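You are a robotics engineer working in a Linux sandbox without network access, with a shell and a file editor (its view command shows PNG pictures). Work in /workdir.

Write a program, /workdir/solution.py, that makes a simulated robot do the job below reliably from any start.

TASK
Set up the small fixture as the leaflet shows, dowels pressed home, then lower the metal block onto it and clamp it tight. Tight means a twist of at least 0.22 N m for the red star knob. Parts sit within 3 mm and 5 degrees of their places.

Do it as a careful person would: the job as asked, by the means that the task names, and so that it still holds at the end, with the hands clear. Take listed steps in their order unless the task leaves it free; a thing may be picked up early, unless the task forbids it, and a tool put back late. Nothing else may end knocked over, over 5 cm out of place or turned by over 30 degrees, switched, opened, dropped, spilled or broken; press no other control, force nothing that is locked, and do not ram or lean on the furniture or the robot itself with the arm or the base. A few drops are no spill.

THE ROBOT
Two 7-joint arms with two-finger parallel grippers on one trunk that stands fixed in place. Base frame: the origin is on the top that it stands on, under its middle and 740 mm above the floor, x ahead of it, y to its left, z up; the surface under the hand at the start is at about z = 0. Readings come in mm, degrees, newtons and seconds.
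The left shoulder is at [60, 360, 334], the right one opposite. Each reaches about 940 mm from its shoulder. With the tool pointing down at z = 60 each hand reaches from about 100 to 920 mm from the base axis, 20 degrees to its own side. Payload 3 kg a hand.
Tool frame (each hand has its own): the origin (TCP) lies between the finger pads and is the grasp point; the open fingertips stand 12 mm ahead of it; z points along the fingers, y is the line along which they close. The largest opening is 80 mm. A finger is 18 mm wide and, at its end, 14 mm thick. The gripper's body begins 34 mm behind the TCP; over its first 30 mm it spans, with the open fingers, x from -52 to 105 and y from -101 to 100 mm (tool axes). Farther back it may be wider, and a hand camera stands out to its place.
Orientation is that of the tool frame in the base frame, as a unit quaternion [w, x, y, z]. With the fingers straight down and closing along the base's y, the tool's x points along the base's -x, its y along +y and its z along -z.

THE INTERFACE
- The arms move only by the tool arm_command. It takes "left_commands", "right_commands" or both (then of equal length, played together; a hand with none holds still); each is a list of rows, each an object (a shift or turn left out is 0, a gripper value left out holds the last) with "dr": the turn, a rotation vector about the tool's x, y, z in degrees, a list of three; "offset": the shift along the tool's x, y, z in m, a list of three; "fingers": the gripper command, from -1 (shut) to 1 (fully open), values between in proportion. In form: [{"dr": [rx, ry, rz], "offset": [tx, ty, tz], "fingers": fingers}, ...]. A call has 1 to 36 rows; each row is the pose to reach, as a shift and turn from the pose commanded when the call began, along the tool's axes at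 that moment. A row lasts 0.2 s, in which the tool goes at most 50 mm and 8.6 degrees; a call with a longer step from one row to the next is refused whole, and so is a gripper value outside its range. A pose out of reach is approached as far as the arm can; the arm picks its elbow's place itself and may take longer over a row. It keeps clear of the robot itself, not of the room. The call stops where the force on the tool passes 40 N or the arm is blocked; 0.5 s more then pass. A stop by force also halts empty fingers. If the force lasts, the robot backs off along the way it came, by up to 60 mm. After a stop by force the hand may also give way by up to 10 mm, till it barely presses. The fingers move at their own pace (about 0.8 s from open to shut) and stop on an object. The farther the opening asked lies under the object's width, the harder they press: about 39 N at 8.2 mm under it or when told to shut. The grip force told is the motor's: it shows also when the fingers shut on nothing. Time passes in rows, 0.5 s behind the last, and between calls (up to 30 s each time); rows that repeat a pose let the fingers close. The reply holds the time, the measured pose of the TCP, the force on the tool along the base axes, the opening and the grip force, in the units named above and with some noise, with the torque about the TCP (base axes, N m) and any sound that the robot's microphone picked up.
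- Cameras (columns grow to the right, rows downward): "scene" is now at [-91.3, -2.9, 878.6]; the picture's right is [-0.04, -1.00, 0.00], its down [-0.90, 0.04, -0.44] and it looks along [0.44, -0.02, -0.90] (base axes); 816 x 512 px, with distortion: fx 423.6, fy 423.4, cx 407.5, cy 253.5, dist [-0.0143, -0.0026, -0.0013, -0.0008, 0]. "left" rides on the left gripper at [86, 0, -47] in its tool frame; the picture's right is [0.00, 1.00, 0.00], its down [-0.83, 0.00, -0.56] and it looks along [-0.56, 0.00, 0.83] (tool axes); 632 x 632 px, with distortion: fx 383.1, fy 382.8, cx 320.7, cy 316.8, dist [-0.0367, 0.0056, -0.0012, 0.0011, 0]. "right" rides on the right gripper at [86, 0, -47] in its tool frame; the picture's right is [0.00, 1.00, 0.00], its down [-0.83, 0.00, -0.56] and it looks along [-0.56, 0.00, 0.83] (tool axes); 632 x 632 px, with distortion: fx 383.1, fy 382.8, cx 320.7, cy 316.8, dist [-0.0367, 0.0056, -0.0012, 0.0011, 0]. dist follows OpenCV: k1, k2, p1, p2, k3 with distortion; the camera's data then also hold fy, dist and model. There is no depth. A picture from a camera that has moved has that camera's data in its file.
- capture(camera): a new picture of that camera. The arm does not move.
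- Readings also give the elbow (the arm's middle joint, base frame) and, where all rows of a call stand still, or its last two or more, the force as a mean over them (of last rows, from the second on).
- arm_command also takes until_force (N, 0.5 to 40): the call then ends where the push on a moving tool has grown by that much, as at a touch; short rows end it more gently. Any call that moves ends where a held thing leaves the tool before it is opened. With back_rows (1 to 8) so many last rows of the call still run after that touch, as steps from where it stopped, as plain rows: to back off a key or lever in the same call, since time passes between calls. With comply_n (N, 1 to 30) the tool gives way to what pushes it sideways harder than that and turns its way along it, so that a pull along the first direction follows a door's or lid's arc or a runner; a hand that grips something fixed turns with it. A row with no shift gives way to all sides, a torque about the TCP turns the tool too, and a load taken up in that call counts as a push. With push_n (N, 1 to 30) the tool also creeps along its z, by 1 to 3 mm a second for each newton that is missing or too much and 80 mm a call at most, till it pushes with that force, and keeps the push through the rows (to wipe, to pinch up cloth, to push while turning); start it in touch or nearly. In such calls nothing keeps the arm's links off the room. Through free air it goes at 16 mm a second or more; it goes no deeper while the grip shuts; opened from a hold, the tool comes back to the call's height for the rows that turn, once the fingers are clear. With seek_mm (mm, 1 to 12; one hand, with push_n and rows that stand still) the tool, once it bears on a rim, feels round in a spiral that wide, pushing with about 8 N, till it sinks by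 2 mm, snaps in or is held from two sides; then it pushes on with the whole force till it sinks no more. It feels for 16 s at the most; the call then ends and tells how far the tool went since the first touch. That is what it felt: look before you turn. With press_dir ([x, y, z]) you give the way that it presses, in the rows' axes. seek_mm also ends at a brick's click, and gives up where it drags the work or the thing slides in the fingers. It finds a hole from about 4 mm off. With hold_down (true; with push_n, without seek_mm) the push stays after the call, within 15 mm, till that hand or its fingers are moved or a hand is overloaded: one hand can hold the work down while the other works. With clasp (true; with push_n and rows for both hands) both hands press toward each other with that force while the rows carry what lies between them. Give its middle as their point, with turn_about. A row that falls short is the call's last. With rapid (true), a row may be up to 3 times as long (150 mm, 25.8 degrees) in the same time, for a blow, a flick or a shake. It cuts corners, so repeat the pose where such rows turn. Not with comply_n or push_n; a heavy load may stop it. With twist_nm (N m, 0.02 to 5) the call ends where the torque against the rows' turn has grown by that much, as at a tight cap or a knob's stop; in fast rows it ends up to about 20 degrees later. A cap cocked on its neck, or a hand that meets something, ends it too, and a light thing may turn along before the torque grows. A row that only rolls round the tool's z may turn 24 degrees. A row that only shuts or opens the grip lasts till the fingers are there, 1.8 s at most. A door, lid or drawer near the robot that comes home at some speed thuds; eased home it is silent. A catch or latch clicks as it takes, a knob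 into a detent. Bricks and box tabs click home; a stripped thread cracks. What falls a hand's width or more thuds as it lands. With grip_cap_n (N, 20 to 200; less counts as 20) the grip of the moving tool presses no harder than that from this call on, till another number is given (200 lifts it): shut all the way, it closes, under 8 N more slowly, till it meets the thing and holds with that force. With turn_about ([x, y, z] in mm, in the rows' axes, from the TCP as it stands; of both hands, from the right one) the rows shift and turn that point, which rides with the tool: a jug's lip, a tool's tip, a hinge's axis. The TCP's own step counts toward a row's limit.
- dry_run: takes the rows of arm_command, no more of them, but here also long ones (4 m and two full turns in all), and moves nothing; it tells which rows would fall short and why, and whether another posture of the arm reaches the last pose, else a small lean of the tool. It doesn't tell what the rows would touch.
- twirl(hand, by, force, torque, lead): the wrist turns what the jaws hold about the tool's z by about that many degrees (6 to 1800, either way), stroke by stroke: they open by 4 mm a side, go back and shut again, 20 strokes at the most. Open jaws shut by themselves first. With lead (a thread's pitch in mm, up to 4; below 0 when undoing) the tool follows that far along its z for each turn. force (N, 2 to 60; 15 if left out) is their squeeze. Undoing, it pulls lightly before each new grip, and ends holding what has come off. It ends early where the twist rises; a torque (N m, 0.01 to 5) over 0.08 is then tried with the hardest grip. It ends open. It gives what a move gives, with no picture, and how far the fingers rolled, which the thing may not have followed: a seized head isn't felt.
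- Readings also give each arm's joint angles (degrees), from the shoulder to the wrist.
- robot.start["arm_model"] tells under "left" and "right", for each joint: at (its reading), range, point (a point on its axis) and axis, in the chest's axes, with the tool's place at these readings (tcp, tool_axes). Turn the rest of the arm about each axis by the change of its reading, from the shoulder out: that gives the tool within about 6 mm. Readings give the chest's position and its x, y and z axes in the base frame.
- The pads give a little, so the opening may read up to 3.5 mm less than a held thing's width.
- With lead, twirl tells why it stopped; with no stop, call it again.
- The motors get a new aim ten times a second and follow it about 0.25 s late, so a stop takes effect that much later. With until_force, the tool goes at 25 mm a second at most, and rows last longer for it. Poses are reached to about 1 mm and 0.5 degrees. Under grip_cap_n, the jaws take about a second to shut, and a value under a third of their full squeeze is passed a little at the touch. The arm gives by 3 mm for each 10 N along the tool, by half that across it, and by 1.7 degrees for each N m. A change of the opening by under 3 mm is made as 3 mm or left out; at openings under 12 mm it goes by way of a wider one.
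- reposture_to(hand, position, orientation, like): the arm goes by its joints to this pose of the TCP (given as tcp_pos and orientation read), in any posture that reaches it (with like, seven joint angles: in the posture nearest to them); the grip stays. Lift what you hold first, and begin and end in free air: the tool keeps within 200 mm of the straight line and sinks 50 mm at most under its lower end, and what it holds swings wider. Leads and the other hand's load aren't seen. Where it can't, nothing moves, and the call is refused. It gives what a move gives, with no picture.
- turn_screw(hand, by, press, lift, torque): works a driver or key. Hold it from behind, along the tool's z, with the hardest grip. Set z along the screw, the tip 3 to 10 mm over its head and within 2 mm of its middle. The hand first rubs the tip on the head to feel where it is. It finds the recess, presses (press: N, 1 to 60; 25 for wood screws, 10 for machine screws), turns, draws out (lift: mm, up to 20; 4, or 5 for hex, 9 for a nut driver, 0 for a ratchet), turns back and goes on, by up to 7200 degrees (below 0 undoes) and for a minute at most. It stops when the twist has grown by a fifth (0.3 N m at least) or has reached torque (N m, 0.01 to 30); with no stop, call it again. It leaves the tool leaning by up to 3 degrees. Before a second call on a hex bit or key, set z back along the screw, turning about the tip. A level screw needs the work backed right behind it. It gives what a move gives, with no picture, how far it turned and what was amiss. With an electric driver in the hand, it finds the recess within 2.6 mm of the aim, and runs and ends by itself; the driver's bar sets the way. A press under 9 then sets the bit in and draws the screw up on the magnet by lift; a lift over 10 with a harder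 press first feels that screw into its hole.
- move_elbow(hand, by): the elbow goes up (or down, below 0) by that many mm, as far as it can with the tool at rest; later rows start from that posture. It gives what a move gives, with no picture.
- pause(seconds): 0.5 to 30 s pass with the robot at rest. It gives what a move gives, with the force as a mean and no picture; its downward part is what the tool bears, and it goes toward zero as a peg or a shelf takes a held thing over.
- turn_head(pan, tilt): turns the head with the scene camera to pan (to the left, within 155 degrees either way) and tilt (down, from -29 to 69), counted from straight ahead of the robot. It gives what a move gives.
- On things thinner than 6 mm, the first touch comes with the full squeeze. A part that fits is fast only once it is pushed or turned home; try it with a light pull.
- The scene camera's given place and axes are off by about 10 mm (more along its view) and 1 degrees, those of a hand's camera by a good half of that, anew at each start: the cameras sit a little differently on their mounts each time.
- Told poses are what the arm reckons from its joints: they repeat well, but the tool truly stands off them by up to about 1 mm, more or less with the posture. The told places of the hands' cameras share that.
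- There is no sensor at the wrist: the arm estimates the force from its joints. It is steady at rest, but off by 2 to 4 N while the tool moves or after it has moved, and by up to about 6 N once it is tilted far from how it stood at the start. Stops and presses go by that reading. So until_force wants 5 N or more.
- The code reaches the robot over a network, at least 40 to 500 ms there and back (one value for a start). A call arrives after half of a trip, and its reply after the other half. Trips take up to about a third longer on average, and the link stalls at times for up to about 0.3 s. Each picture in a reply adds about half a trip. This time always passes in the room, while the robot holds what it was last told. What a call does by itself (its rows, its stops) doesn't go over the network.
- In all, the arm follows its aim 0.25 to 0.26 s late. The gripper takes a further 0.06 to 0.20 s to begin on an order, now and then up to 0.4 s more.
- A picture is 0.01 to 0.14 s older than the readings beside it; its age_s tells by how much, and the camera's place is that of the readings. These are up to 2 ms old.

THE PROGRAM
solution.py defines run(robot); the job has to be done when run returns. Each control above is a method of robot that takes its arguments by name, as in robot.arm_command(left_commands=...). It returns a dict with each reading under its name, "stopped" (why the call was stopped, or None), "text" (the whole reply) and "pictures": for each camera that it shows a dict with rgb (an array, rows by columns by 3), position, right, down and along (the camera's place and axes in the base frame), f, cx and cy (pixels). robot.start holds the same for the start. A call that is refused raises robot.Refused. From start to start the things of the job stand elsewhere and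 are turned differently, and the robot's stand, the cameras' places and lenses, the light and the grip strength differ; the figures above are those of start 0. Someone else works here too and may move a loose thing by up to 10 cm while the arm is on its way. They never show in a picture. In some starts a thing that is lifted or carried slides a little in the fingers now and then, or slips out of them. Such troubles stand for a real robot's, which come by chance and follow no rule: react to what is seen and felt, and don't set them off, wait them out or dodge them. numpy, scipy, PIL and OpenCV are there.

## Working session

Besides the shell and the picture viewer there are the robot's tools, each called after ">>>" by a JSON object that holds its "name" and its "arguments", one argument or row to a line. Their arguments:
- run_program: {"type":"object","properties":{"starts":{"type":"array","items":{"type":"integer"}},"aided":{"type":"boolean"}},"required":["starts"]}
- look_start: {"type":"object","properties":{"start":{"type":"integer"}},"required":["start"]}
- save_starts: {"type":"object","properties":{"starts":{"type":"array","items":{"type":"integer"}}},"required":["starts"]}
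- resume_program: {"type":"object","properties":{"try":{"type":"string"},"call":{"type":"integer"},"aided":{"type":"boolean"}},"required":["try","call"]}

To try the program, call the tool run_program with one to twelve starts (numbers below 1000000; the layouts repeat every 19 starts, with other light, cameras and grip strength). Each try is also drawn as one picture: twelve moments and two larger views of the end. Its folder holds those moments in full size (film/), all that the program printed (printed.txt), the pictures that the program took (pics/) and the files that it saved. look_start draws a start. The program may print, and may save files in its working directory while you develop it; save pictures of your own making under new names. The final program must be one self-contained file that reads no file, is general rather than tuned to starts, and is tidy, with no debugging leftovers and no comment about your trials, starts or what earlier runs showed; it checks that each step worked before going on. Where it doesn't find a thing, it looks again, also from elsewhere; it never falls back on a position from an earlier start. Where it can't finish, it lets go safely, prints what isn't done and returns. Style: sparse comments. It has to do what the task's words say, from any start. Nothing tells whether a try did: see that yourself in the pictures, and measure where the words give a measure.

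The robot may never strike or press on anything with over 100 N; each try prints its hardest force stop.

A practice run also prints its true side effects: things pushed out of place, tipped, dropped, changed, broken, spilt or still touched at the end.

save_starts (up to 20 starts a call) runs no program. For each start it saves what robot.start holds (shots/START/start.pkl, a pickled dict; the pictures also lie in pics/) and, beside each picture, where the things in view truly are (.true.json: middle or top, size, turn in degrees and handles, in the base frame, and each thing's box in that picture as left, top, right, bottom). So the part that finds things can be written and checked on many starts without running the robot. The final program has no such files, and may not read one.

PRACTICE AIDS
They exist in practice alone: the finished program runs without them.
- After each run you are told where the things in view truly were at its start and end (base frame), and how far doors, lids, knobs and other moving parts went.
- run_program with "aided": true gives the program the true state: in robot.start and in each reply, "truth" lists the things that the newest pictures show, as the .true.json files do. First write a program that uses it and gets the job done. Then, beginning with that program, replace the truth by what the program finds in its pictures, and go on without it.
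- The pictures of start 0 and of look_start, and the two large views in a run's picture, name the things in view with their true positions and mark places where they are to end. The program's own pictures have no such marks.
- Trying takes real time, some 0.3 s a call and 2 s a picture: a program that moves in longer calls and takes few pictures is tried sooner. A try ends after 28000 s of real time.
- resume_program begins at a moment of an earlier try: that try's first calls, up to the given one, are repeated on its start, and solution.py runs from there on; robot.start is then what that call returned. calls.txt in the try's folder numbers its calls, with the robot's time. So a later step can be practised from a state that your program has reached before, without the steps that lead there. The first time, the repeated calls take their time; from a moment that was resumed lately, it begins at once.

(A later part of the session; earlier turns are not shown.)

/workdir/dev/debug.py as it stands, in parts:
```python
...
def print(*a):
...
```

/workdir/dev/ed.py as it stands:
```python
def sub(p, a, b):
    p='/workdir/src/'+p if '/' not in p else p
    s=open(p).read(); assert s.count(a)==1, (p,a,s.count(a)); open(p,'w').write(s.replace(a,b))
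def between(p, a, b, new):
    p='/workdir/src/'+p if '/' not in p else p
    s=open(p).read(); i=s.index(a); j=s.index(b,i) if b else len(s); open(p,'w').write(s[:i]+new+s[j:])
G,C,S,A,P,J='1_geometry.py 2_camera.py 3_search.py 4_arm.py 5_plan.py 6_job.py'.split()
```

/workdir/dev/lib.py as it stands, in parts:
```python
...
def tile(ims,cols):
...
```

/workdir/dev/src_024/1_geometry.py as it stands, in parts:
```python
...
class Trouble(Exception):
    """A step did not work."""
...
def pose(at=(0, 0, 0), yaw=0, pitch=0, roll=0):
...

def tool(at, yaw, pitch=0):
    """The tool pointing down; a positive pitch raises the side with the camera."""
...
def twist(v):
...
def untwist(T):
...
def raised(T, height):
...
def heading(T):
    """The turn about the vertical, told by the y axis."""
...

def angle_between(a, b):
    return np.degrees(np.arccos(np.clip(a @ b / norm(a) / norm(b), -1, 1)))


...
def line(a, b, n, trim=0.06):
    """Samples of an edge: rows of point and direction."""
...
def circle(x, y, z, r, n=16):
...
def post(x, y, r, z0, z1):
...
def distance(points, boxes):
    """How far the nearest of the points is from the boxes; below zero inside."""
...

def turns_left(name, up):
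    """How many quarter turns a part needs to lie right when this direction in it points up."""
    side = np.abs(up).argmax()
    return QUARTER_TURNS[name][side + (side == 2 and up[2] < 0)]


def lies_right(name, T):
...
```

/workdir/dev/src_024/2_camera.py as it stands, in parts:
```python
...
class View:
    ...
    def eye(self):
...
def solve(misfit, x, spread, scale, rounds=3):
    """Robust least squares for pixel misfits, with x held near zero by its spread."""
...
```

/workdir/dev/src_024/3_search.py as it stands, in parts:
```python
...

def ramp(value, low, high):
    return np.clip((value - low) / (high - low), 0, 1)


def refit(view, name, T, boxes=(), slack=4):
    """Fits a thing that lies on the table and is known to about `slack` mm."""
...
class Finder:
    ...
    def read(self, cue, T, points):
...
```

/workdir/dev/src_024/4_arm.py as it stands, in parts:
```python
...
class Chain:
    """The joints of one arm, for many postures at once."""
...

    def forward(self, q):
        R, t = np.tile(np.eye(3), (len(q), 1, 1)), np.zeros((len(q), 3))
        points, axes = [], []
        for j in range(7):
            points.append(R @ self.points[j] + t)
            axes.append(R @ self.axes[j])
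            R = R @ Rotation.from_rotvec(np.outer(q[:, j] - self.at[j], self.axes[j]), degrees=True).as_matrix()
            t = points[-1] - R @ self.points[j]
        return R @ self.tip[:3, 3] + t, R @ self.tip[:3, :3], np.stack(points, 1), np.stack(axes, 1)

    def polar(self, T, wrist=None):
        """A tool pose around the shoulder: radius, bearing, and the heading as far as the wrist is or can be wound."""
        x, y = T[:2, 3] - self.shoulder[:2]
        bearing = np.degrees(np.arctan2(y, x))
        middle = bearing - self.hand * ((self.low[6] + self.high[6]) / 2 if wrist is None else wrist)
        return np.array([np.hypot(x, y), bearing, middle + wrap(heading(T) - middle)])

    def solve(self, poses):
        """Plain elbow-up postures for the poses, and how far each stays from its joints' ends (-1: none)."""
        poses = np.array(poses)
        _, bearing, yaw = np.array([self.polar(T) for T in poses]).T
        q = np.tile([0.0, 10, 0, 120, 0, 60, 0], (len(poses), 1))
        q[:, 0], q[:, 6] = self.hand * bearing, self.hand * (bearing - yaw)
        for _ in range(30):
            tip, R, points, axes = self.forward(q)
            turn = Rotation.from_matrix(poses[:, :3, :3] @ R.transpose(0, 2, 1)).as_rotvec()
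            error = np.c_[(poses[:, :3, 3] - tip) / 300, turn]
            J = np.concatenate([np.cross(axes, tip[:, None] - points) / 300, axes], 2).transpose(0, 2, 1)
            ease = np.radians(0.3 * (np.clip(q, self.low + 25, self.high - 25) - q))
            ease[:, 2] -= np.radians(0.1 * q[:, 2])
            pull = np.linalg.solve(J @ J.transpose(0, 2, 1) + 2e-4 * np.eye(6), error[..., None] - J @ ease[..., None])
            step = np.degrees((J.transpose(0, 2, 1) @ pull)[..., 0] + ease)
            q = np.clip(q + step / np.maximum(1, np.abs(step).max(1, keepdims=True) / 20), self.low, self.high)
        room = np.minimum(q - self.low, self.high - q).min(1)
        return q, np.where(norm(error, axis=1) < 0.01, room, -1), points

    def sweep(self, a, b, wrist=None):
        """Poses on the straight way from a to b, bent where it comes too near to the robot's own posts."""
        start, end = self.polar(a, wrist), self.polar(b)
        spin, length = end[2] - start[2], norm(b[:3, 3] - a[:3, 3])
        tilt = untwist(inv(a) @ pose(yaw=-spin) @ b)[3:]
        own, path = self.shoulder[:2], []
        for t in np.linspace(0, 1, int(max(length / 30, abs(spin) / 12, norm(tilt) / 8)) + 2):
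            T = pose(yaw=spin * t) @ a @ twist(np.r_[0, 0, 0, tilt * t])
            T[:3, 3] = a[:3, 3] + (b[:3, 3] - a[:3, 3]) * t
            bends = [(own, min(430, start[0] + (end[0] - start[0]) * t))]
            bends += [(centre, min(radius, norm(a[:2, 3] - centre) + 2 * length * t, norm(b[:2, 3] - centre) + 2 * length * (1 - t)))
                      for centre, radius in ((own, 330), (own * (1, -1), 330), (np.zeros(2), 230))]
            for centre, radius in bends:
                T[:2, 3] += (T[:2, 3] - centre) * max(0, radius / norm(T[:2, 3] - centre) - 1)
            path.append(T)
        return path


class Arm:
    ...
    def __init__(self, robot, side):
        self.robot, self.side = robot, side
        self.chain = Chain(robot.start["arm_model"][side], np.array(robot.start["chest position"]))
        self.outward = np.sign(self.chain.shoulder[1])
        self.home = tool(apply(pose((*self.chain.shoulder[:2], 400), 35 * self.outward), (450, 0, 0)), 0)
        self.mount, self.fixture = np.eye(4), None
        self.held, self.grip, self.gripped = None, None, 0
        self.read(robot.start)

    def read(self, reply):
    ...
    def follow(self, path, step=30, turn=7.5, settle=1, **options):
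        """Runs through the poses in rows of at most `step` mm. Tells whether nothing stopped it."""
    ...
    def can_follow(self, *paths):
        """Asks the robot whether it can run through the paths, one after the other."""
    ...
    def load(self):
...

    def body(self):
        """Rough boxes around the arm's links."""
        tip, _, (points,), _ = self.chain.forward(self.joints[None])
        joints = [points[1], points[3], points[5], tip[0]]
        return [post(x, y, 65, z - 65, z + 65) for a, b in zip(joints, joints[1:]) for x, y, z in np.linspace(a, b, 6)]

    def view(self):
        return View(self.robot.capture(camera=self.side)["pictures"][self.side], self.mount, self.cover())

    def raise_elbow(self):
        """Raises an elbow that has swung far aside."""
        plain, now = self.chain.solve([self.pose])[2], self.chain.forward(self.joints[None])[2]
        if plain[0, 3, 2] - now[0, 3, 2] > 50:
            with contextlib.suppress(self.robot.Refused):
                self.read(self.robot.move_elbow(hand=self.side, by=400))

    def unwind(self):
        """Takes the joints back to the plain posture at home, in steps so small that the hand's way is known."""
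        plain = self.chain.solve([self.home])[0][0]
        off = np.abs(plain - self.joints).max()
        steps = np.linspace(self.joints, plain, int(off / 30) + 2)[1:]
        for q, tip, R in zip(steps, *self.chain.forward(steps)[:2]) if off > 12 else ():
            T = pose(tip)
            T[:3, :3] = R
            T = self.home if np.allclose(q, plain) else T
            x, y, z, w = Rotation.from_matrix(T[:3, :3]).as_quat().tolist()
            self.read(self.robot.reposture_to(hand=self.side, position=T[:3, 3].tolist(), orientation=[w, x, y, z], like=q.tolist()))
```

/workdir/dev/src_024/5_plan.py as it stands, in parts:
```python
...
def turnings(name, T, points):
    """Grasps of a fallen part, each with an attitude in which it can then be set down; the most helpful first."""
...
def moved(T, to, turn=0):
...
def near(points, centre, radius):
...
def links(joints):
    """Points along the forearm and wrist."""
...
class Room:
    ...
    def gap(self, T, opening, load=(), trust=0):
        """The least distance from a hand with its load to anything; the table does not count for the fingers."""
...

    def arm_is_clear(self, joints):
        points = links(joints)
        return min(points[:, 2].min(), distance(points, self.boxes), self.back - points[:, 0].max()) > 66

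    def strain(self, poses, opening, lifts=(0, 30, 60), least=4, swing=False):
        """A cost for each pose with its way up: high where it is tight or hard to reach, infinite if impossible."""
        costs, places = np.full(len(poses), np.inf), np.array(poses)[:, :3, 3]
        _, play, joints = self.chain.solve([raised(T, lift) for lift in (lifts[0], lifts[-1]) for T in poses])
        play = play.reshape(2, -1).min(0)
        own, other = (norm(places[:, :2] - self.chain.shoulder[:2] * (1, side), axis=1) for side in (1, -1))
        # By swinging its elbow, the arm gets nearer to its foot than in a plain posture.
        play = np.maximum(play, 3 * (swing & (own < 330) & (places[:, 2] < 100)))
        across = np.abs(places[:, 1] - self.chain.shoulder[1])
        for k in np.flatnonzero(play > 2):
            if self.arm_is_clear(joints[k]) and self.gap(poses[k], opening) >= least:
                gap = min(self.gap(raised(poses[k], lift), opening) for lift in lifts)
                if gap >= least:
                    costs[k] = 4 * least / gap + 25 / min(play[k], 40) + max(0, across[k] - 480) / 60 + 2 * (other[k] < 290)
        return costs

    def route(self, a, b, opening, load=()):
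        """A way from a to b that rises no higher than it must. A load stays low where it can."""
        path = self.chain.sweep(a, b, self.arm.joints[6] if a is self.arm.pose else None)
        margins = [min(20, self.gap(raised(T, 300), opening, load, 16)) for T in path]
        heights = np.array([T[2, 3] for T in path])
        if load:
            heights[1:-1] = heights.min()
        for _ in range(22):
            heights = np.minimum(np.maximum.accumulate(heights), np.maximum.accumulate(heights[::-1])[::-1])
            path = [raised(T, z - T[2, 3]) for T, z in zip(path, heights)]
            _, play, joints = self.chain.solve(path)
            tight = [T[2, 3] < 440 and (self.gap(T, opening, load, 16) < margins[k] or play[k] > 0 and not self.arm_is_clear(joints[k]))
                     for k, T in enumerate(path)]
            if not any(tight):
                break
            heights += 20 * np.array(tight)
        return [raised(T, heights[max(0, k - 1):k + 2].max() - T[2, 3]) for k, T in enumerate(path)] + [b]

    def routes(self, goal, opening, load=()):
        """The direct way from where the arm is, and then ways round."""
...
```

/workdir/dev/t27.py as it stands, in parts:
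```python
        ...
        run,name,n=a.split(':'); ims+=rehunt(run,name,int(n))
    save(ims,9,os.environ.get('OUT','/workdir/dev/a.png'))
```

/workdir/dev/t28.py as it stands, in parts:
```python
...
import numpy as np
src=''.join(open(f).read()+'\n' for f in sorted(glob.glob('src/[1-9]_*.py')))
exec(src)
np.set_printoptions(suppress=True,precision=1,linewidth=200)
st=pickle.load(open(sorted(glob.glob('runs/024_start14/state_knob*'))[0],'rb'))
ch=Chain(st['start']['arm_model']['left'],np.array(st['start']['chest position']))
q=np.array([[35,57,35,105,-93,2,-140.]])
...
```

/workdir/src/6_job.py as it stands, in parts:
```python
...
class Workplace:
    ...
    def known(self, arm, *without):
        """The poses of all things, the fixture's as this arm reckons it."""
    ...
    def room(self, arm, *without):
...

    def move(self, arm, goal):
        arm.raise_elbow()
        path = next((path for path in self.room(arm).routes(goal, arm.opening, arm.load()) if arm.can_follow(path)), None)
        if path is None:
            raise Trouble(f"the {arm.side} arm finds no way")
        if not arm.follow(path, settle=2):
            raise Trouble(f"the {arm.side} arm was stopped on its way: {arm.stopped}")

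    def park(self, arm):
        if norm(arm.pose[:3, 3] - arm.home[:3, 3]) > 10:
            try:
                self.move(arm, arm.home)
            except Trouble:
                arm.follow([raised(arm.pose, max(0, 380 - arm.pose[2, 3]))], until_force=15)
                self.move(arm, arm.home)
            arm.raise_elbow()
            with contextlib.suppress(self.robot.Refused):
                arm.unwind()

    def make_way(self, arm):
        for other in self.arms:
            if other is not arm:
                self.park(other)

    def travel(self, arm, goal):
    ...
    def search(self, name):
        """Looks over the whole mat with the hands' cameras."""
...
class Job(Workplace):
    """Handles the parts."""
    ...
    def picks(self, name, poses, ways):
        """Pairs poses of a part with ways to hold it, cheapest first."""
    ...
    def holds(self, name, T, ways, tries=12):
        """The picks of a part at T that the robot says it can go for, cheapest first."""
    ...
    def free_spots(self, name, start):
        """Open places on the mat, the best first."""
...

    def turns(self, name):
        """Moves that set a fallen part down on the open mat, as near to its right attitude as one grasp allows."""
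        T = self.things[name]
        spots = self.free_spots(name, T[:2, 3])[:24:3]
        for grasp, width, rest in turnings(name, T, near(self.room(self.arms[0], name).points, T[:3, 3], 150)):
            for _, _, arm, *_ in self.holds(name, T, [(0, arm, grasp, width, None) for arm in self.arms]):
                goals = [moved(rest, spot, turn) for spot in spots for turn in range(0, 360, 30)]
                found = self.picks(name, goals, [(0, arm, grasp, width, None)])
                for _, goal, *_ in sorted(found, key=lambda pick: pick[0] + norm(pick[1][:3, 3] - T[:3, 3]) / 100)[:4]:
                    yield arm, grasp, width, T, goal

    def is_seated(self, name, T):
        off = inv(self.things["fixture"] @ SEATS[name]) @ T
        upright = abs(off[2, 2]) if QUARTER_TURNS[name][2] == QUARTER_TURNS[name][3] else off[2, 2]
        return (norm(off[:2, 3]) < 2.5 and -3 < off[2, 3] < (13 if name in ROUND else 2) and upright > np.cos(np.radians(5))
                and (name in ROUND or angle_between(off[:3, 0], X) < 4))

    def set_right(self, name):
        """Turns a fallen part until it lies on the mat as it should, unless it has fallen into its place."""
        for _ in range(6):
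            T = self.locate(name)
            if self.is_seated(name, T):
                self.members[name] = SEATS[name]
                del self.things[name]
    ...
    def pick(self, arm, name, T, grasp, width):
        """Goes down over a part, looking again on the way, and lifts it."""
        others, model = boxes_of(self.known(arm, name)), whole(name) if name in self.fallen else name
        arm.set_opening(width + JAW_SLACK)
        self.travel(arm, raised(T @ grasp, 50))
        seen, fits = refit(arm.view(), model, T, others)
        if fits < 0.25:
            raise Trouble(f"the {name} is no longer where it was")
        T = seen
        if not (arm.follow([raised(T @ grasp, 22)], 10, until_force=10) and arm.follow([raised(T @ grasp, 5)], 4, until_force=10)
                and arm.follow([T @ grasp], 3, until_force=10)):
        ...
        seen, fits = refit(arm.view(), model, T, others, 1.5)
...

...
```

```bash
cd /workdir && cat > dev/t29.py <<'E'
import pickle,glob,re,sys
import numpy as np
src=''.join(open(f).read()+'\n' for f in sorted(glob.glob('src/[1-9]_*.py')))
exec(src)
np.set_printoptions(suppress=True,precision=1,linewidth=200)
st=pickle.load(open(sorted(glob.glob('runs/024_start14/state_knob*'))[0],'rb'))
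chs={s[0]:Chain(st['start']['arm_model'][s],np.array(st['start']['chest position'])) for s in ('left','right')}
D={'l':set(),'r':set()}
for f in glob.glob('runs/02[0-9]_*/log.txt'):
    if '023_' in f: continue
    for l in open(f):
        m=re.search(r'arm_co ([lr]) \[.*? q \[([^\]]*)\]',l)
        if m and 'until_force' not in l: D[m[1]].add(tuple(int(x) for x in m[2].split()))
def swivel(pts):
    s,e,w=pts[:,1],pts[:,3],pts[:,5]
    a=(w-s)/norm(w-s,axis=1)[:,None]
    up=Z-a*a[:,2:3]; up/=norm(up,axis=1)[:,None]
    side=np.cross(up,a)
    return np.degrees(np.arctan2(((e-s)*side).sum(1),((e-s)*up).sum(1)))
out={}
for s in 'lr':
    q=np.array(list(D[s]),float); ch=chs[s]
    tip,R,pts,_=ch.forward(q)
    o=1 if s=='l' else -1
    w=pts[:,5]-pts[:,1]
    Ts=np.tile(np.eye(4),(len(q),1,1)); Ts[:,:3,:3]=R; Ts[:,:3,3]=tip
    qq,play,p2=ch.solve(Ts)
    out[s]=dict(q=q,tip=tip,R=R,pts=pts,sw=swivel(pts)*o,bear=np.degrees(np.arctan2(w[:,1],w[:,0]))*o,rad=norm(w[:,:2],axis=1),qq=qq,p2=p2,sw2=swivel(p2)*o,T=Ts,play=play)
    print(s,len(q))
pickle.dump(out,open('dev/sw.pkl','wb'))
import cv2
im=np.full((620,1500,3),255,np.uint8)
for k,(key,lo,hi) in enumerate((('bear',-100,60),('rad',150,800))):
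    for s,c in (('l',(255,0,0)),('r',(0,0,255))):
        d=out[s]
        for x,y in zip(d[key],d['sw']): cv2.circle(im,(int(k*750+(x-lo)/(hi-lo)*740),int(400-y*4)),1,c,-1)
    for y in range(-40,100,20): cv2.line(im,(k*750,400-4*y),(k*750+740,400-4*y),(200,200,200)); cv2.putText(im,str(y),(k*750,400-4*y),0,0.4,(0,0,0))
    for x in np.linspace(lo,hi,9): cv2.putText(im,'%d'%x,(int(k*750+(x-lo)/(hi-lo)*740),610),0,0.4,(0,0,0))
cv2.imwrite('dev/a.png',im)
E
python3 dev/t29.py
```

```text
l 353
r 869
```

View /workdir/dev/a.png

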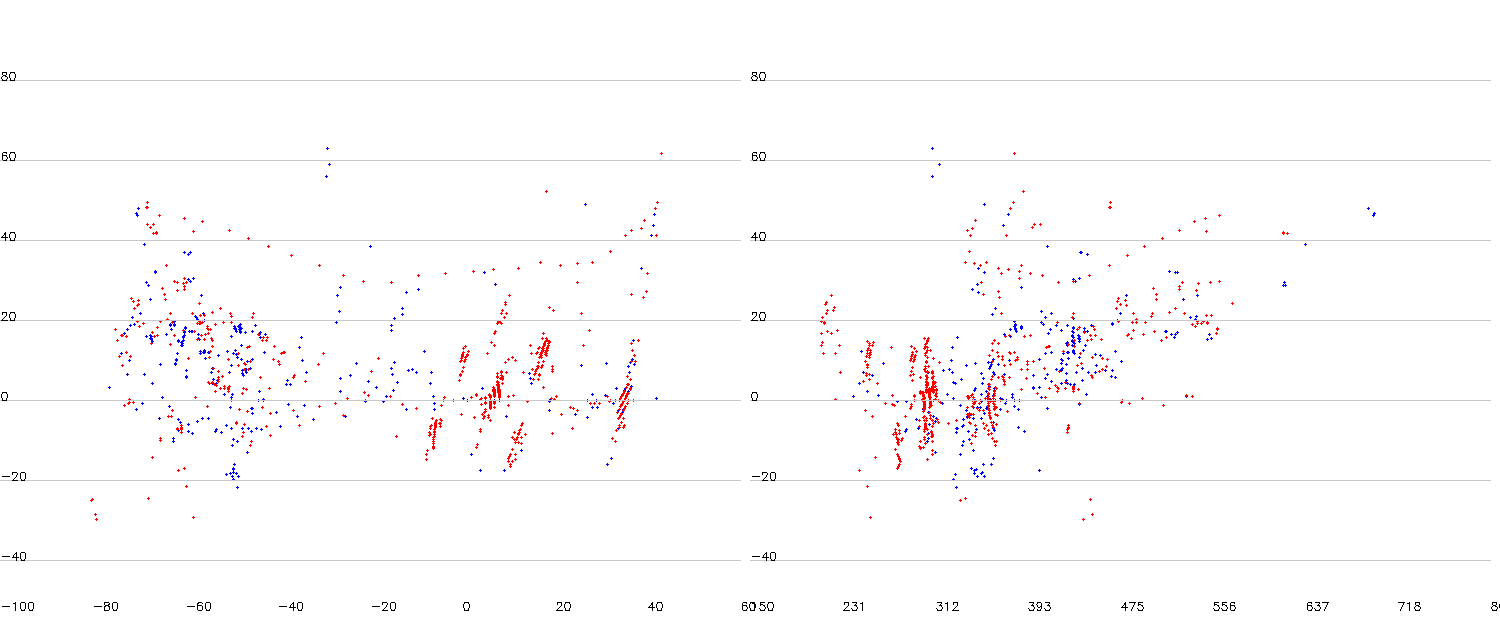

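```bash
cd /workdir && cat > dev/t30.py <<'E'
import pickle,glob,re,sys
import numpy as np
src=''.join(open(f).read()+'\n' for f in sorted(glob.glob('src/[1-9]_*.py')))
np.set_printoptions(suppress=True,precision=1,linewidth=200)
st=pickle.load(open(sorted(glob.glob('runs/024_start14/state_knob*'))[0],'rb'))
out=pickle.load(open('dev/sw.pkl','rb'))
for c,g in ((0,0.1),(20,0.1),(30,0.1),(40,0.1),(30,0.3),(40,0.3)):
    ns={}; exec(src.replace("ease[:, 2] -= np.radians(0.1 * q[:, 2])",f"ease[:, 2] += np.radians({g} * ({c} - q[:, 2]))"),ns)
    E=[];Q6=[];A6=[];PL=[]
    for s,side in (('l','left'),('r','right')):
        ch=ns['Chain'](st['start']['arm_model'][side],np.array(st['start']['chest position']))
        d=out[s]; m=(d['tip'][:,2]<260)&(d['bear']<-20)
        qq,play,p2=ch.solve(d['T'][m])
        E+=list(np.linalg.norm(p2[:,5]-d['pts'][m][:,5],axis=1)); Q6+=list(qq[:,5]); A6+=list(d['q'][m][:,5]); PL+=list(play)
    E,Q6,A6,PL=map(np.array,(E,Q6,A6,PL))
    print(c,g,len(E),'wrist err pct',np.percentile(E,[50,80,95,99]),'q6>20:',np.percentile(E[Q6>20],[50,80,95,99,100]),(Q6>20).mean().round(2),'q6 err',np.percentile(np.abs(Q6-A6),[50,80,95,99]),'infeas',(PL<2).sum())
    if c in(0,30) and g==0.1: print(np.c_[Q6,A6,E][np.argsort(np.minimum(Q6,A6))][:60:3].T)
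E
python3 dev/t30.py
```

```text
0 0.1 454 wrist err pct [ 18.7  34.3  60.  151.3] q6>20: [ 16.7  30.9  43.6 149.4 175.7] 0.91 q6 err [ 3.2  8.  19.1 44.4] infeas 0
[[ 36.3   5.4  -8.1  -8.8  -6.   45.4   8.8  44.   10.5  11.8  14.   15.   16.3  16.9  17.5  26.   29.9  30.9  21.6  21.9]
 [-27.  -14.   -9.    4.    6.   -4.   -1.    2.   16.   17.   44.   36.   22.   39.   21.   18.   19.   20.   29.   29. ]
 [175.6 153.2  54.6  57.3  51.2 154.1  70.2 148.   47.2  46.7  74.9  68.5  43.4  65.7  34.5  32.9  39.7  36.3  44.2  44.3]]
20 0.1 454 wrist err pct [ 13.8  25.7  52.1 152. ] q6>20: [ 12.   23.4  36.6 149.7 175.7] 0.91 q6 err [ 2.5  6.6 17.3 42.3] infeas 1
30 0.1 454 wrist err pct [ 11.5  23.2  48.7 152.5] q6>20: [  9.6  20.   34.1 149.9 175.7] 0.91 q6 err [ 2.1  6.  16.6 41.2] infeas 1
[[ 34.1   2.   -7.7  -8.9  -6.   12.4  14.5  15.4  11.2  12.5  14.8  15.8  21.1  17.3  18.1  23.1  19.9  20.7  26.2  22.2]
 [-27.  -14.   -9.    4.    6.   -4.   -1.    4.   16.   17.   44.   36.   17.   44.   39.   19.   24.   41.   22.   29. ]
 [175.6 155.2  62.6  58.9  51.7  83.8  77.2  48.3  29.2  28.3  56.9  51.3  26.3  57.7  47.1  24.6  13.8  45.3  20.3  31.9]]
40 0.1 454 wrist err pct [  7.4  19.4  47.9 152.7] q6>20: [  6.7  16.7  33.3 150.1 175.7] 0.91 q6 err [ 1.6  5.5 16.2 40. ] infeas 1
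30 0.3 454 wrist err pct [  6.4  17.9  41.4 152.7] q6>20: [  6.3  17.2  38.1 149.9 175.7] 0.94 q6 err [ 1.2  4.6 17.  39.9] infeas 4
40 0.3 454 wrist err pct [  5.   14.2  46.4 153.2] q6>20: [  5.   14.   37.1 150.  175.7] 0.96 q6 err [ 1.2  3.7 14.5 39.8] infeas 4
```

```bash
cd /workdir && grep -h -B1 "repost" runs/024_*/log.txt | sed -E 's/ +/ /g' | cut -c1-170 | head -40; grep -c repost runs/024_*/log.txt; grep -h "leant\|blocked" runs/02[0-4]*/log.txt | sed -E 's/ +/ /g' | cut -c1-250 | head
```

```text
 #4 t10 arm_co l [428.9 618.2 400.1] f [ 0.4 0. -0.4] o 79.9 q [ 2 -23 -32 129 -13 72 -24] 
 #5 t11 repost l [427. 617.3 408.8] f [ 0.7 0. -0.7] o 79.9 q [-16 -21 -17 129 -6 71 -30] 
 #6 t12 repost l [428.5 618.4 399.5] f [ 0.3 0.2 -0.2] o 79.9 q [-35 -19 0 129 0 70 -35] 
 #8 t17 arm_co r [ 428.6 -618.5 399.8] f [-0.2 -0.7 -0.7] o 79.9 q [-11 -21 -22 129 -8 71 -28] 
 #9 t19 repost r [ 429. -618.3 400.3] f [-0.9 -1.1 -0.3] o 79.9 q [-35 -19 0 129 0 70 -35] 
--
 #125 t253 arm_co r [ 429.6 -618.1 400.2] f [ 0. -1.3 -0.3] o 20.5 q [ 19 -29 -46 128 -22 74 -17] 
 #126 t254 repost r [ 423.1 -615. 422. ] f [ 0.7 -1.3 0.5] o 20.5 q [ -9 -24 -22 129 -11 72 -26] 
 #127 t256 repost r [ 428.2 -618.1 400.1] f [-0.7 -3.3 -0.1] o 20.5 q [-35 -20 0 129 0 70 -35] 
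--
 #156 t315 move_e l [427.4 617.1 399.9] f [0.7 0.2 0.9] o 0.0 q [-161 30 134 129 -22 74 -17] {'by': 400} left hand out of reach, approached as far as the arm can: row 1
 #157 t317 repost l [440.1 601.1 288.5] f [ 1.8 0. -0.4] o 0.0 q [-134 22 106 128 -19 74 -19] 
 #158 t318 repost l [428.8 600.1 233.4] f [ 0.9 -0.8 0.3] o 0.0 q [-112 10 82 129 -13 72 -24] 
 #159 t320 repost l [422.8 615.1 248.2] f [ 1.2 0.6 -0.8] o 0.0 q [-86 0 54 129 -9 72 -28] 
 #160 t322 repost l [428.6 622.6 315.2] f [ 0.2 0.8 -1. ] o 0.0 q [-59 -9 26 129 -4 71 -32] 
 #161 t323 repost l [429. 618.1 400.1] f [-0.2 -0.1 -0.5] o 0.0 q [-35 -19 0 129 0 70 -35] 
--
 #229 t498 move_e r [ 429.5 -617.4 400.8] f [ 0. -2.1 -1. ] o 79.9 q [-162 28 135 128 -20 74 -18] {'by': 400} right hand out of reach, approached as far as the arm can: r
 #230 t499 repost r [ 440.6 -603. 291. ] f [-0.4 -2.6 -1.7] o 79.9 q [-135 20 107 128 -18 74 -20] 
 #231 t501 repost r [ 430.1 -602.1 237.4] f [ 1.6 -1.8 -2.2] o 79.9 q [-111 8 81 129 -12 72 -25] 
 #232 t503 repost r [ 424.6 -615.5 251.8] f [ 0.2 -1.5 -2.5] o 79.9 q [-88 0 56 128 -8 72 -28] 
 #233 t504 repost r [ 429.1 -622.7 318.2] f [-0.1 -2.7 -2.1] o 79.9 q [-60 -10 26 129 -4 71 -31] 
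 #234 t506 repost r [ 428.5 -618. 400. ] f [ 0.1 -1.9 -1.5] o 79.9 q [-35 -19 0 129 0 70 -35] 
--
 #308 t657 move_e r [ 430.1 -618.2 400.4] f [-1.1 -1.1 -1. ] o 79.9 q [-160 30 133 128 -22 75 -16] {'by': 400} right hand out of reach, approached as far as the arm can: 
 #309 t658 repost r [ 441.2 -601.9 289.1] f [-0.5 -1.8 -1.8] o 79.9 q [-134 21 106 128 -19 74 -19] 
 #310 t660 repost r [ 430.9 -600.7 235.4] f [-0.9 -0.7 -1.1] o 79.9 q [-109 10 79 128 -13 73 -24] 
 #311 t662 repost r [ 424.4 -614.3 249.8] f [ 0.8 -1.8 -0.9] o 79.9 q [-86 0 55 129 -9 72 -28] 
 #312 t663 repost r [ 429. -622. 317.3] f [-0.8 -1.9 -0.4] o 79.9 q [-60 -10 26 129 -4 71 -31] 
 #313 t665 repost r [ 429.1 -617.9 400.4] f [-0.8 -1.9 -0.8] o 79.9 q [-35 -20 0 129 0 70 -35] 
--
 #400 t898 arm_co l [428.7 617.8 400.4] f [ 0.9 -0.9 -0.4] o 24.5 q [-72 -24 33 129 13 72 -46] 
 #401 t899 repost l [427.1 616.3 408.6] f [ 0.1 -1. -0.3] o 24.5 q [-55 -22 18 129 7 71 -41] 
 #402 t900 repost l [428.5 618.2 399.9] f [ 0.6 -0.5 -0.2] o 24.5 q [-35 -20 0 129 0 70 -35] 
--
 #456 t995 arm_co r [ 427.7 -618.1 400.3] f [ 0.7 0.2 -1. ] o 0.0 q [-10 -21 -22 129 -8 71 -28] 
 #457 t997 repost r [ 428.6 -617.6 399.8] f [ 1. -0.5 -0.6] o 0.0 q [-34 -20 -1 129 0 70 -35] 
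--
 #539 t1154 move_e l [427.8 618.3 399.9] f [0.1 0.2 0.2] o 33.8 q [-161 30 134 128 -22 74 -17] {'by': 400} left hand out of reach, approached as far as the arm can: row 1
 #540 t1156 repost l [439.9 601.6 289.3] f [ 0.6 -0.7 0.8] o 33.8 q [-134 21 106 128 -19 74 -19] 
runs/024_start13/log.txt:34
runs/024_start14/log.txt:14
runs/024_start15/log.txt:3
runs/024_start17/log.txt:2
runs/024_start18/log.txt:11
runs/024_start2/log.txt:11
 #110 t228 repost r [ 423.2 -539.7 353.4] f [ 0.5 -0.4 -1. ] o 22.3 the right wrist leant on something, up to 78 N | hardest press of base, trunk or arm so far: 77 N | stopped (right hand): the arm was blocked (hand on something outside); the command
 #264 t476 arm_co r [289.6 -63.4 137. ] f [ 2.3 0.8 -0.6] o 23.8 stopped in row 31 (right hand): the arm was blocked (arm near the robot's body); the commanded pose is now the measured one
 PRINT trouble the right arm was stopped on its way: stopped in row 31 (right hand): the arm was blocked (arm near the robot's body); the commanded pose is now the measured one
 #439 t914 arm_co l [ 187.9 -287.5 38. ] f [0.2 0.1 1.2] o 54.5 q [ 35 57 35 105 -93 2 -140] {'until_force': 10} the left forearm leant on something, up to 20 N | stopped in row 3 (left hand): the arm was blocked (forearm on something outside); the c
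 #440 t915 pause r [ 428.6 -616.5 401.6] f [ 0.9 0.2 -0.7] o 79.8 q [-33 -20 -2 129 -1 70 -34] {'seconds': 0.5} the left forearm leant on something, up to 5 N
 #441 t918 arm_co l [ 188. -287.3 98. ] f [-0.4 0.6 1.5] o 54.5 q [ 29 51 42 112 -80 6 -151] the left forearm leant on something, up to 5 N
```

```bash
cd /workdir && cat > dev/t31.py <<'E'
import pickle,glob,re,sys
import numpy as np
src=''.join(open(f).read()+'\n' for f in sorted(glob.glob('src/[1-9]_*.py')))
exec(src)
np.set_printoptions(suppress=True,precision=0,linewidth=200)
st=pickle.load(open(sorted(glob.glob('runs/024_start15/state_thin*'))[0],'rb'))
ch=Chain(st['start']['arm_model']['left'],np.array(st['start']['chest position']))
def P(q):
    tip,R,pts,_=ch.forward(np.array([q],float)); T=pose(tip[0]);T[:3,:3]=R[0]; return T
for qa,qb in (([-31,19,16,147,25,45,19],[-32,44,37,143,-118,-31,14]),([-18,34,34,132,50,36,38],[-10,38,36,135,-110,-25,27])):
    a,b=P(qa),P(qb)
    path=ch.sweep(a,b,qa[6]); q,play,_=ch.solve(path)
    for T,qq,p in zip(path,q,play): print(T[:3,3],round(heading(T)),T[:3,2]*100,qq,round(p))
    print()
E
python3 dev/t31.py
```

```text
[398. 391.  41.] 56 [-32. -48. -82.] [-14.  18.   0. 146.  32.  47.  14.] 28
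[402. 371.  46.] 45 [-34. -34. -88.] [ -8.  16.   0. 149.  26.  42.  14.] 25
[404. 349.  51.] 33 [-32. -21. -92.] [ -1.  13.   0. 152.  20.  36.  14.] 22
[405. 326.  57.] 22 [-26. -10. -96.] [  4.  10.   0. 155.  14.  30.  13.] 19
[405. 303.  62.] 10 [-17.  -3. -99.] [  9.   8.   0. 158.   9.  23.  11.] 16
[402. 279.  67.] -1 [  -6.   -0. -100.] [ 14.   7.   0. 162.   4.  15.   9.] 12
[399. 256.  72.] -12 [   5.   -2. -100.] [ 17.   6.  -0. 165.  -0.   6.   5.] 9
[393. 233.  77.] -24 [ 15.  -7. -99.] [ 15.   6.  10. 168.  18.  -3. -17.] 6
[386. 210.  83.] -35 [ 22. -16. -96.] [  31.    9.    8.  155.  107.   -2. -104.] 19
[378. 188.  88.] -47 [ 25. -28. -93.] [  42.    7.   -4.  154.  124.    5. -132.] 20
[369. 168.  93.] -58 [ 25. -41. -88.] [  40.    4.   -3.  156.  125.   13. -144.] 18
[359. 148.  98.] -70 [ 19. -54. -82.] [  38.    2.   -2.  159.  119.   22. -149.] 15
[349. 130. 104.] -81 [ 10. -65. -75.] [  36.    1.   -3.  161.  110.   32. -153.] 13
[338. 113. 109.] -93 [ -4. -74. -67.] [  33.    2.   -3.  161.  100.   42. -155.] 13
[326.  98. 114.] -104 [-20. -78. -59.] [  30.    4.   -3.  158.   90.   52. -158.] 16

[492. 135.  43.] 71 [-23. -67. -70.] [ 13.  29.   3. 130.  67.  49.  29.] 44
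[482. 126.  48.] 59 [-32. -55. -77.] [ 17.  27.   3. 130.  55.  48.  32.] 44
[471. 116.  53.] 48 [-37. -41. -84.] [ 21.  26.   2. 130.  44.  46.  33.] 44
[460. 107.  58.] 36 [-37. -27. -89.] [ 25.  24.   1. 131.  35.  44.  33.] 43
[450.  97.  63.] 24 [-33. -15. -93.] [ 29.  22.   1. 132.  26.  41.  32.] 42
[439.  88.  68.] 13 [-26.  -6. -96.] [ 33.  20.   1. 135.  18.  37.  31.] 39
[429.  78.  73.] 1 [-16.  -0. -99.] [ 36.  18.   1. 139.  10.  31.  28.] 35
[418.  69.  78.] -11 [  -6.    1. -100.] [ 39.  16.   0. 142.   4.  25.  25.] 32
[407.  60.  83.] -23 [   4.   -2. -100.] [ 41.  14.  -0. 147.  -3.  17.  21.] 27
[397.  50.  88.] -34 [ 12.  -9. -99.] [ 43.  13.  -1. 150.  -6.   8.  14.] 24
[386.  41.  93.] -46 [ 18. -18. -97.] [ 43.  12.   2. 154.   4.  -1.  -5.] 20
[375.  31.  98.] -58 [ 19. -30. -94.] [ 17.  15.  32. 156.  24.  -9. -35.] 18
[365.  22. 103.] -70 [ 16. -42. -89.] [  43.   13.   12.  143.  108.    4. -122.] 31
[354.  12. 108.] -81 [  8. -53. -84.] [  49.   10.    4.  145.  108.   15. -134.] 29
[344.   3. 113.] -93 [ -4. -62. -78.] [  48.    9.    2.  147.  103.   26. -140.] 27
[333.  -6. 118.] -105 [-18. -68. -71.] [  46.    9.    1.  147.   95.   37. -145.] 27
```

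```bash
cd /workdir && PYTHONPATH=dev python3 - <<'E'
from ed import *
sub(S, '''def ramp(value, low, high):
    return np.clip((value - low) / (high - low), 0, 1)


''', '')
sub(G, '''def angle_between(a, b):''', '''def ramp(value, low, high):
    return np.clip((value - low) / (high - low), 0, 1)


def angle_between(a, b):''')
sub(G, '''yaw)




def turns_left''', '''yaw)


def turns_left''')
between(A, "    def forward(self, q):", "    def polar(", '''    def forward(self, q):
        """The tool's poses, and the joints' points and axes."""
        R, t = np.tile(np.eye(3), (len(q), 1, 1)), np.zeros((len(q), 3))
        points, axes = [], []
        for j in range(7):
            points.append(R @ self.points[j] + t)
            axes.append(R @ self.axes[j])
            R = R @ Rotation.from_rotvec(np.outer(q[:, j] - self.at[j], self.axes[j]), degrees=True).as_matrix()
            t = points[-1] - R @ self.points[j]
        poses = np.tile(np.eye(4), (len(q), 1, 1))
        poses[:, :3, :3], poses[:, :3, 3] = R, t
        return poses @ self.tip, np.stack(points, 1), np.stack(axes, 1)

''')
between(A, "    def solve(self, poses):", "            bends = [(own,", '''    def solve(self, poses):
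        """Plain elbow-up postures for the poses, and their play: how far from a joint's end or a straight wrist (-1: none)."""
        poses = np.array(poses)
        _, bearing, yaw = np.array([self.polar(T) for T in poses]).T
        q = np.tile([0.0, 10, 0, 120, 0, 60, 0], (len(poses), 1))
        q[:, 0], q[:, 6] = self.hand * bearing, self.hand * (bearing - yaw)
        # The robot swings its elbow out when it reaches inward.
        swing = 40 * ramp(q[:, 0], -25, 15)
        for _ in range(30):
            reached, points, axes = self.forward(q)
            turn = Rotation.from_matrix(poses[:, :3, :3] @ reached[:, :3, :3].transpose(0, 2, 1)).as_rotvec()
            error = np.c_[(poses - reached)[:, :3, 3] / 300, turn]
            J = np.concatenate([np.cross(axes, reached[:, None, :3, 3] - points) / 300, axes], 2).transpose(0, 2, 1)
            ease = np.radians(0.3 * (np.clip(q, self.low + 25, self.high - 25) - q))
            ease[:, 2] += np.radians(0.15 * (swing - q[:, 2]))
            pull = np.linalg.solve(J @ J.transpose(0, 2, 1) + 2e-4 * np.eye(6), error[..., None] - J @ ease[..., None])
            step = np.degrees((J.transpose(0, 2, 1) @ pull)[..., 0] + ease)
            q = np.clip(q + step / np.maximum(1, np.abs(step).max(1, keepdims=True) / 20), self.low, self.high)
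        play = np.c_[q - self.low, self.high - q, np.maximum(q[:, 5] - 5, 3)].min(1)
        return q, np.where(norm(error, axis=1) < 0.01, play, -1), points

    def sweep(self, a, b, wrist, blend):
        """Poses on the straight way from a to b, bent where it comes too near to the robot's own posts.

        The lean of a fades out, and that of b comes in, over the share `blend` of the way.
        """
        start, end = self.polar(a, wrist), self.polar(b)
        spin, length = end[2] - start[2], norm(b[:3, 3] - a[:3, 3])
        leans = [untwist(inv(tool(T[:3, 3], heading(T))) @ T) for T in (a, b)]
        own, path = self.shoulder[:2], []
        for t in np.linspace(0, 1, int(max(length / 30, abs(spin) / 12, norm(leans[1] - leans[0]) / 8, 15 * (1 - blend))) + 2):
            lean = leans[0] * ramp(t, blend, 0) + leans[1] * ramp(t, 1 - blend, 1)
            T = tool(a[:3, 3] + (b - a)[:3, 3] * t, start[2] + spin * t) @ twist(lean)
''')
between(A, "    def body(self):", "    def view(self):", '''    def joint_points(self):
        return self.chain.forward(self.joints[None])[1][0]

    def body(self):
        """Rough boxes around the arm's links."""
        joints = [*self.joint_points()[1::2], self.pose[:3, 3]]
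        return [post(x, y, 65, z - 65, z + 65) for a, b in zip(joints, joints[1:]) for x, y, z in np.linspace(a, b, 6)]

''')
between(A, "    def raise_elbow(self):", None, '''    def raise_elbow(self):
        """Raises an elbow that has swung far aside."""
        if self.chain.solve([self.pose])[2][0, 3, 2] - self.joint_points()[3, 2] > 40:
            with contextlib.suppress(self.robot.Refused):
                self.read(self.robot.move_elbow(hand=self.side, by=400))

    def postures_to(self, goal, step):
        """The joints' straight way to the plain posture at the goal."""
        plain = self.chain.solve([goal])[0][0]
        return np.linspace(self.joints, plain, int(np.abs(plain - self.joints).max() / step) + 2)[1:]

    def unwind(self, goal):
        """Goes by the joints to the plain posture at the goal, in steps so small that the hand's way is known."""
        postures = self.postures_to(goal, 25)
        for q, T in zip(postures, [*self.chain.forward(postures)[0][:-1], goal]):
            x, y, z, w = Rotation.from_matrix(T[:3, :3]).as_quat().tolist()
            self.read(self.robot.reposture_to(hand=self.side, position=T[:3, 3].tolist(), orientation=[w, x, y, z], like=q.tolist()))
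            if self.stopped:
                raise Trouble(f"the {self.side} arm was stopped on its way")
''')
sub(A, "        self.held, self.grip, self.gripped = None, None, 0\n", "        self.held, self.grip, self.gripped = None, None, 0\n        self.tried = []\n")
sub(P, '''    def arm_is_clear(self, joints):
        points = links(joints)
        return min(points[:, 2].min(), distance(points, self.boxes), self.back - points[:, 0].max()) > 66
''', '''    def arm_is_clear(self, joints, radius=66):
        points = links(joints)
        return min(points[:, 2].min(), distance(points, self.boxes), self.back - points[:, 0].max()) > radius
''')
sub(P, '''2 * (other[k] < 290)
        return costs
''', '''2 * (other[k] < 290)
        for T in self.arm.tried:
            costs += 1.5 * (np.abs((poses - T) * (60, 60, 60, 1)).max((1, 2)) < 10)
        return costs
''')
sub(P, '''        path = self.chain.sweep(a, b, self.arm.joints[6] if a is self.arm.pose else None)
''', '''        # A hand that would pass through a straight wrist turns upright instead.
        sweeps = (self.chain.sweep(a, b, self.arm.joints[6] if a is self.arm.pose else None, blend) for blend in (1, 0.3))
        path = max(sweeps, key=lambda path: np.minimum(self.chain.solve(path)[0][:, 5], 12).mean())
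''')
open('/workdir/src/5_plan.py','a').write('''
    def escapes(self, opening, load=()):
        """Poses that the arm can reach by its joints, in a plain posture, without touching anything."""
        start = self.arm.pose
        least = min(15, self.gap(start, opening, load, 16) - 2)
        upright = tool(start[:3, 3], heading(start))
        for goal in [raised(T, lift) for lift in (0, 60, 130, 200) for T in (start, upright)] + [self.arm.home]:
            poses, joints, _ = self.chain.forward(self.arm.postures_to(goal, 4))
            if (self.chain.solve([goal])[1][0] > 5 and all(self.arm_is_clear(points, 60) for points in joints)
                    and all(self.gap(T, opening, load, 16) > least for T in poses)):
                yield goal
''')
between(J, "    def move(self, arm, goal):", "    def make_way(", '''    def free_way(self, arm, goal):
        return next((path for path in self.room(arm).routes(goal, arm.opening, arm.load()) if arm.can_follow(path)), None)

    def move(self, arm, goal):
        """Goes to a pose. An arm that is wound up so that it finds no way first takes a plain posture."""
        arm.raise_elbow()
        path = self.free_way(arm, goal)
        for escape in itertools.islice(self.room(arm).escapes(arm.opening, arm.load()), 0 if path else 1):
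            arm.unwind(escape)
            path = self.free_way(arm, goal)
        if path is None:
            raise Trouble(f"the {arm.side} arm finds no way")
        if not arm.follow(path, settle=2):
            raise Trouble(f"the {arm.side} arm was stopped on its way: {arm.stopped}")

    def park(self, arm):
        if norm(arm.pose[:3, 3] - arm.home[:3, 3]) > 10:
            try:
                self.move(arm, arm.home)
            except Trouble:
                arm.follow([raised(arm.pose, max(0, 380 - arm.pose[2, 3]))], until_force=15)
                self.move(arm, arm.home)
            arm.raise_elbow()
            if len(arm.postures_to(arm.home, 12)) > 1:
                with contextlib.suppress(self.robot.Refused):
                    arm.unwind(arm.home)

''')
between(J, "    def turns(self, name):", "    def is_seated(", '''    def turns(self, name):
        """Moves that set a fallen part down on the open mat, as near to its right attitude as one grasp allows."""
        T = self.things[name]
        spots, onward = self.free_spots(name, T[:2, 3])[:50:5], {}
        for grasp, width, rest in turnings(name, T, near(self.room(self.arms[0], name).points, T[:3, 3], 150)):
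            side = tuple(rest[2, :3].round())
            for _, _, arm, *_ in self.holds(name, T, [(0, arm, grasp, width, None) for arm in self.arms]):
                if side not in onward:
                    onward[side] = self.further_turns(name, rest)
                goals = [moved(rest, spot, turn) for spot in spots for turn in range(0, 360, 30)]
                found = self.picks(name, goals, [(0, arm, grasp, width, None)])
                later = {id(goal): cost for cost, goal, *_ in self.picks(name, [pick[1] for pick in found], onward[side])[::-1]}
                found.sort(key=lambda pick: pick[0] + later.get(id(pick[1]), 20) + norm(pick[1][:3, 3] - T[:3, 3]) / 100)
                for _, goal, *_ in found[:4]:
                    yield arm, grasp, width, T, goal

    def further_turns(self, name, T):
        """The ways to hold a part that stands at T with which it can be turned nearer to its right attitude."""
        left = turns_left(name, T[2, :3])
        return [(0, arm, grasp, width, None) for grasp, width, rest in (turnings(name, T, []) if left else ())
                if turns_left(name, rest[2, :3]) < left for arm in self.arms][:8]

''')
sub(J, '''        self.travel(arm, raised(T @ grasp, 50))
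''', '''        arm.tried.append(T @ grasp)
        self.travel(arm, raised(T @ grasp, 50))
        if not self.room(arm, name).arm_is_clear(arm.joint_points() - 50 * Z, 57):
            raise Trouble(f"the {arm.side} forearm has no room")
''')
E
grep -n "forward(" src/*.py
cat > dev/t32.py <<'E'
import pickle,glob,re,sys,time
import numpy as np
src=''.join(open(f).read()+'\n' for f in sorted(glob.glob('src/[1-9]_*.py')))
exec(src)
np.set_printoptions(suppress=True,precision=0,linewidth=200)
class R:
    class Refused(Exception): pass
    def dry_run(s,**k): return {'text':''}
def job(path):
    st=pickle.load(open(sorted(glob.glob(path))[-1],'rb')); r=R(); r.start=st['start']
    j=Job(r); j.things,j.members=st['things'],st['members']
    for a,(m,f) in zip(j.arms,st['arms']): a.mount,a.fixture=m,f; a.pose=a.home; a.joints=a.chain.solve([a.home])[0][0]
    return j
def setq(a,q): a.joints=np.array(q,float); a.pose=a.chain.forward(a.joints[None])[0][0]
if __name__=='__main__':
    for run,q in (('024_start15',[-29,35,40,143,-122,-29,27]),('024_start15',[-60,37,87,137,-163,-33,85]),('024_start17',[-8,34,35,136,-110,-27,29]),('024_start13',[-95,-32,146,146,-5,-9,53]),('024_start13',[-90,-27,141,148,-5,-5,51])):
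        j=job(f'runs/{run}/state_thin*'); a=j.arms[0]; print(a.joints); setq(a,q)
        print(run,a.pose[:3,3],j.room(a).gap(a.pose,20),[(T[:3,3],T[:3,2]*100,a.chain.solve([T])[0][0]) for T in j.room(a).escapes(20)][:3])
    j=job('runs/024_start15/state_thin*'); a=j.arms[0]
    for qa,qb in (([-31,19,16,147,25,45,19],[-32,44,37,143,-118,-31,14]),([-18,34,34,132,50,36,38],[-10,38,36,135,-110,-25,27])):
        setq(a,qb); b=a.pose; setq(a,qa)
        path=j.room(a,'thin').route(a.pose,b,10); q,play,_=a.chain.solve(path)
        for T,qq,p in list(zip(path,q,play))[::2]: print(T[:3,3],round(heading(T)),T[:3,2]*100,qq,round(p))
    j=job('runs/024_start2/state_plate*'); print(j.things['plate']); t0=time.time()
    for m in itertools.islice(j.turns('plate'),8):
        print(m[0].side,m[4][:3,3],m[4][2,:3],heading(m[4]),round(time.time()-t0))
E
python3 dev/t32.py
```

```text
src/4_arm.py:22:    def forward(self, q):
src/4_arm.py:51:            reached, points, axes = self.forward(q)
src/4_arm.py:162:        return self.chain.forward(self.joints[None])[1][0]
src/4_arm.py:186:        for q, T in zip(postures, [*self.chain.forward(postures)[0][:-1], goal]):
src/5_plan.py:212:            poses, joints, _ = self.chain.forward(self.arm.postures_to(goal, 4))
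[-35. -19.  -0. 129.  -0.  70. -35.]
024_start15 [326.  91. 131.] 31.688803648578777 []
[-35. -19.  -0. 129.  -0.  70. -35.]
024_start15 [323.  91. 258.] 60 [(array([323.,  91., 258.]), array([-18., -71., -68.]), array([  -1.,  -31.,   31.,  162.,   75.,   64., -126.])), (array([323.,  91., 258.]), array([  -0.,   -0., -100.]), array([ 13., -29.,  33., 155.,  20.,  51., -74.])), (array([323.,  91., 318.]), array([-18., -71., -68.]), array([  -3.,  -39.,   28.,  159.,   70.,   72., -118.]))]
[-35. -19.  -0. 129.   0.  70. -35.]
024_start17 [327.  -7. 132.] 33.827229402453355 []
[-35. -19.  -0. 129.   0.  70. -35.]
024_start13 [403.   8.  40.] 9.812275933859596 [(array([403.,   8.,  40.]), array([   0.,   -0., -100.]), array([ 17.,  28.,  24., 136., -31.,  21.,  59.])), (array([403.,   8., 100.]), array([ 38.,  -7., -92.]), array([ 12.,  18.,  29., 141., -80.,  19., 105.])), (array([403.,   8., 100.]), array([   0.,   -0., -100.]), array([ 12.,  18.,  32., 138., -21.,  27.,  51.]))]
[-35. -19.  -0. 129.   0.  70. -35.]
024_start13 [399.   9.  67.] 12.022508564153231 [(array([399.,   9.,  67.]), array([ 37.,  -6., -93.]), array([ 16.,  23.,  25., 138., -88.,  20., 111.])), (array([399.,   9.,  67.]), array([   0.,   -0., -100.]), array([ 14.,  23.,  28., 138., -27.,  24.,  55.])), (array([399.,   9., 127.]), array([ 37.,  -6., -93.]), array([  9.,  12.,  33., 143., -70.,  19.,  95.]))]
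[398. 391.  46.] 56 [-32. -48. -82.] [-32.  18.  17. 147.  25.  46.  19.] 27
[404. 349.  57.] 33 [-27. -17. -95.] [-25.  12.  23. 155.  10.  31.  22.] 19
[405. 303.  67.] 10 [  -3.   -1. -100.] [-22.   7.  28. 163. -14.  12.  29.] 7
[399. 256.  77.] -13 [   0.   -0. -100.] [-20.   5.  34. 163. -14.  12.  14.] 7
[386. 210.  88.] -35 [   0.   -0. -100.] [-12.   3.  35. 163.  -7.  15.  -6.] 10
[369. 168.  98.] -58 [   2.   -4. -100.] [ -4.   1.  36. 164.   3.  13. -30.] 8
[349. 130. 109.] -81 [  7. -47. -88.] [   8.   -0.   34.  160.   96.   18. -132.] 13
[326.  98. 114.] -104 [-20. -78. -59.] [  -6.    5.   33.  158.   89.   50. -158.] 16
[492. 135. 223.] 71 [-23. -67. -70.] [-21.   4.  36. 135.  52.  59.  50.] 39
[471. 116. 208.] 48 [-29. -31. -90.] [-12.   4.  36. 134.  27.  54.  54.] 40
[450.  97. 203.] 24 [  -8.   -4. -100.] [ -3.  -1.  36. 140.   7.  44.  52.] 34
[429.  78. 203.] 1 [   0.    0. -100.] [  1.  -3.  36. 143.   3.  40.  36.] 31
[407.  60. 203.] -23 [   0.   -0. -100.] [  5.  -4.  36. 144.   4.  39.  15.] 30
[386.  41. 198.] -46 [   0.   -0. -100.] [  9.  -4.  36. 145.   4.  39.  -4.] 29
[365.  22. 198.] -70 [  9. -24. -97.] [ 14.  -8.  36. 153.  27.  21. -44.] 16
[344.   3. 173.] -93 [ -3. -57. -82.] [  17.   -2.   35.  151.   82.   24. -117.] 19
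[333.  -6. 118.] -105 [-18. -68. -71.] [  11.   11.   35.  147.   92.   31. -145.] 26
[[   0.    0.   -1.  280.]
 [  -1.   -0.   -0. -400.]
 [  -0.    1.    0.   79.]
 [   0.    0.    0.    1.]]
right [ 480. -360.   79.] [0. 1. 0.] -0.0 11
right [ 480. -360.   79.] [0. 1. 0.] -0.0 11
right [ 400. -400.   79.] [0. 1. 0.] -0.0 11
right [ 400. -400.   79.] [0. 1. 0.] -0.0 11
right [ 400. -400.   79.] [0. 1. 0.] -0.0 12
right [ 400. -400.   79.] [0. 1. 0.] -0.0 12
right [ 480. -360.   79.] [0. 1. 0.] -0.0 12
right [ 480. -360.   79.] [0. 1. 0.] -0.0 12
```

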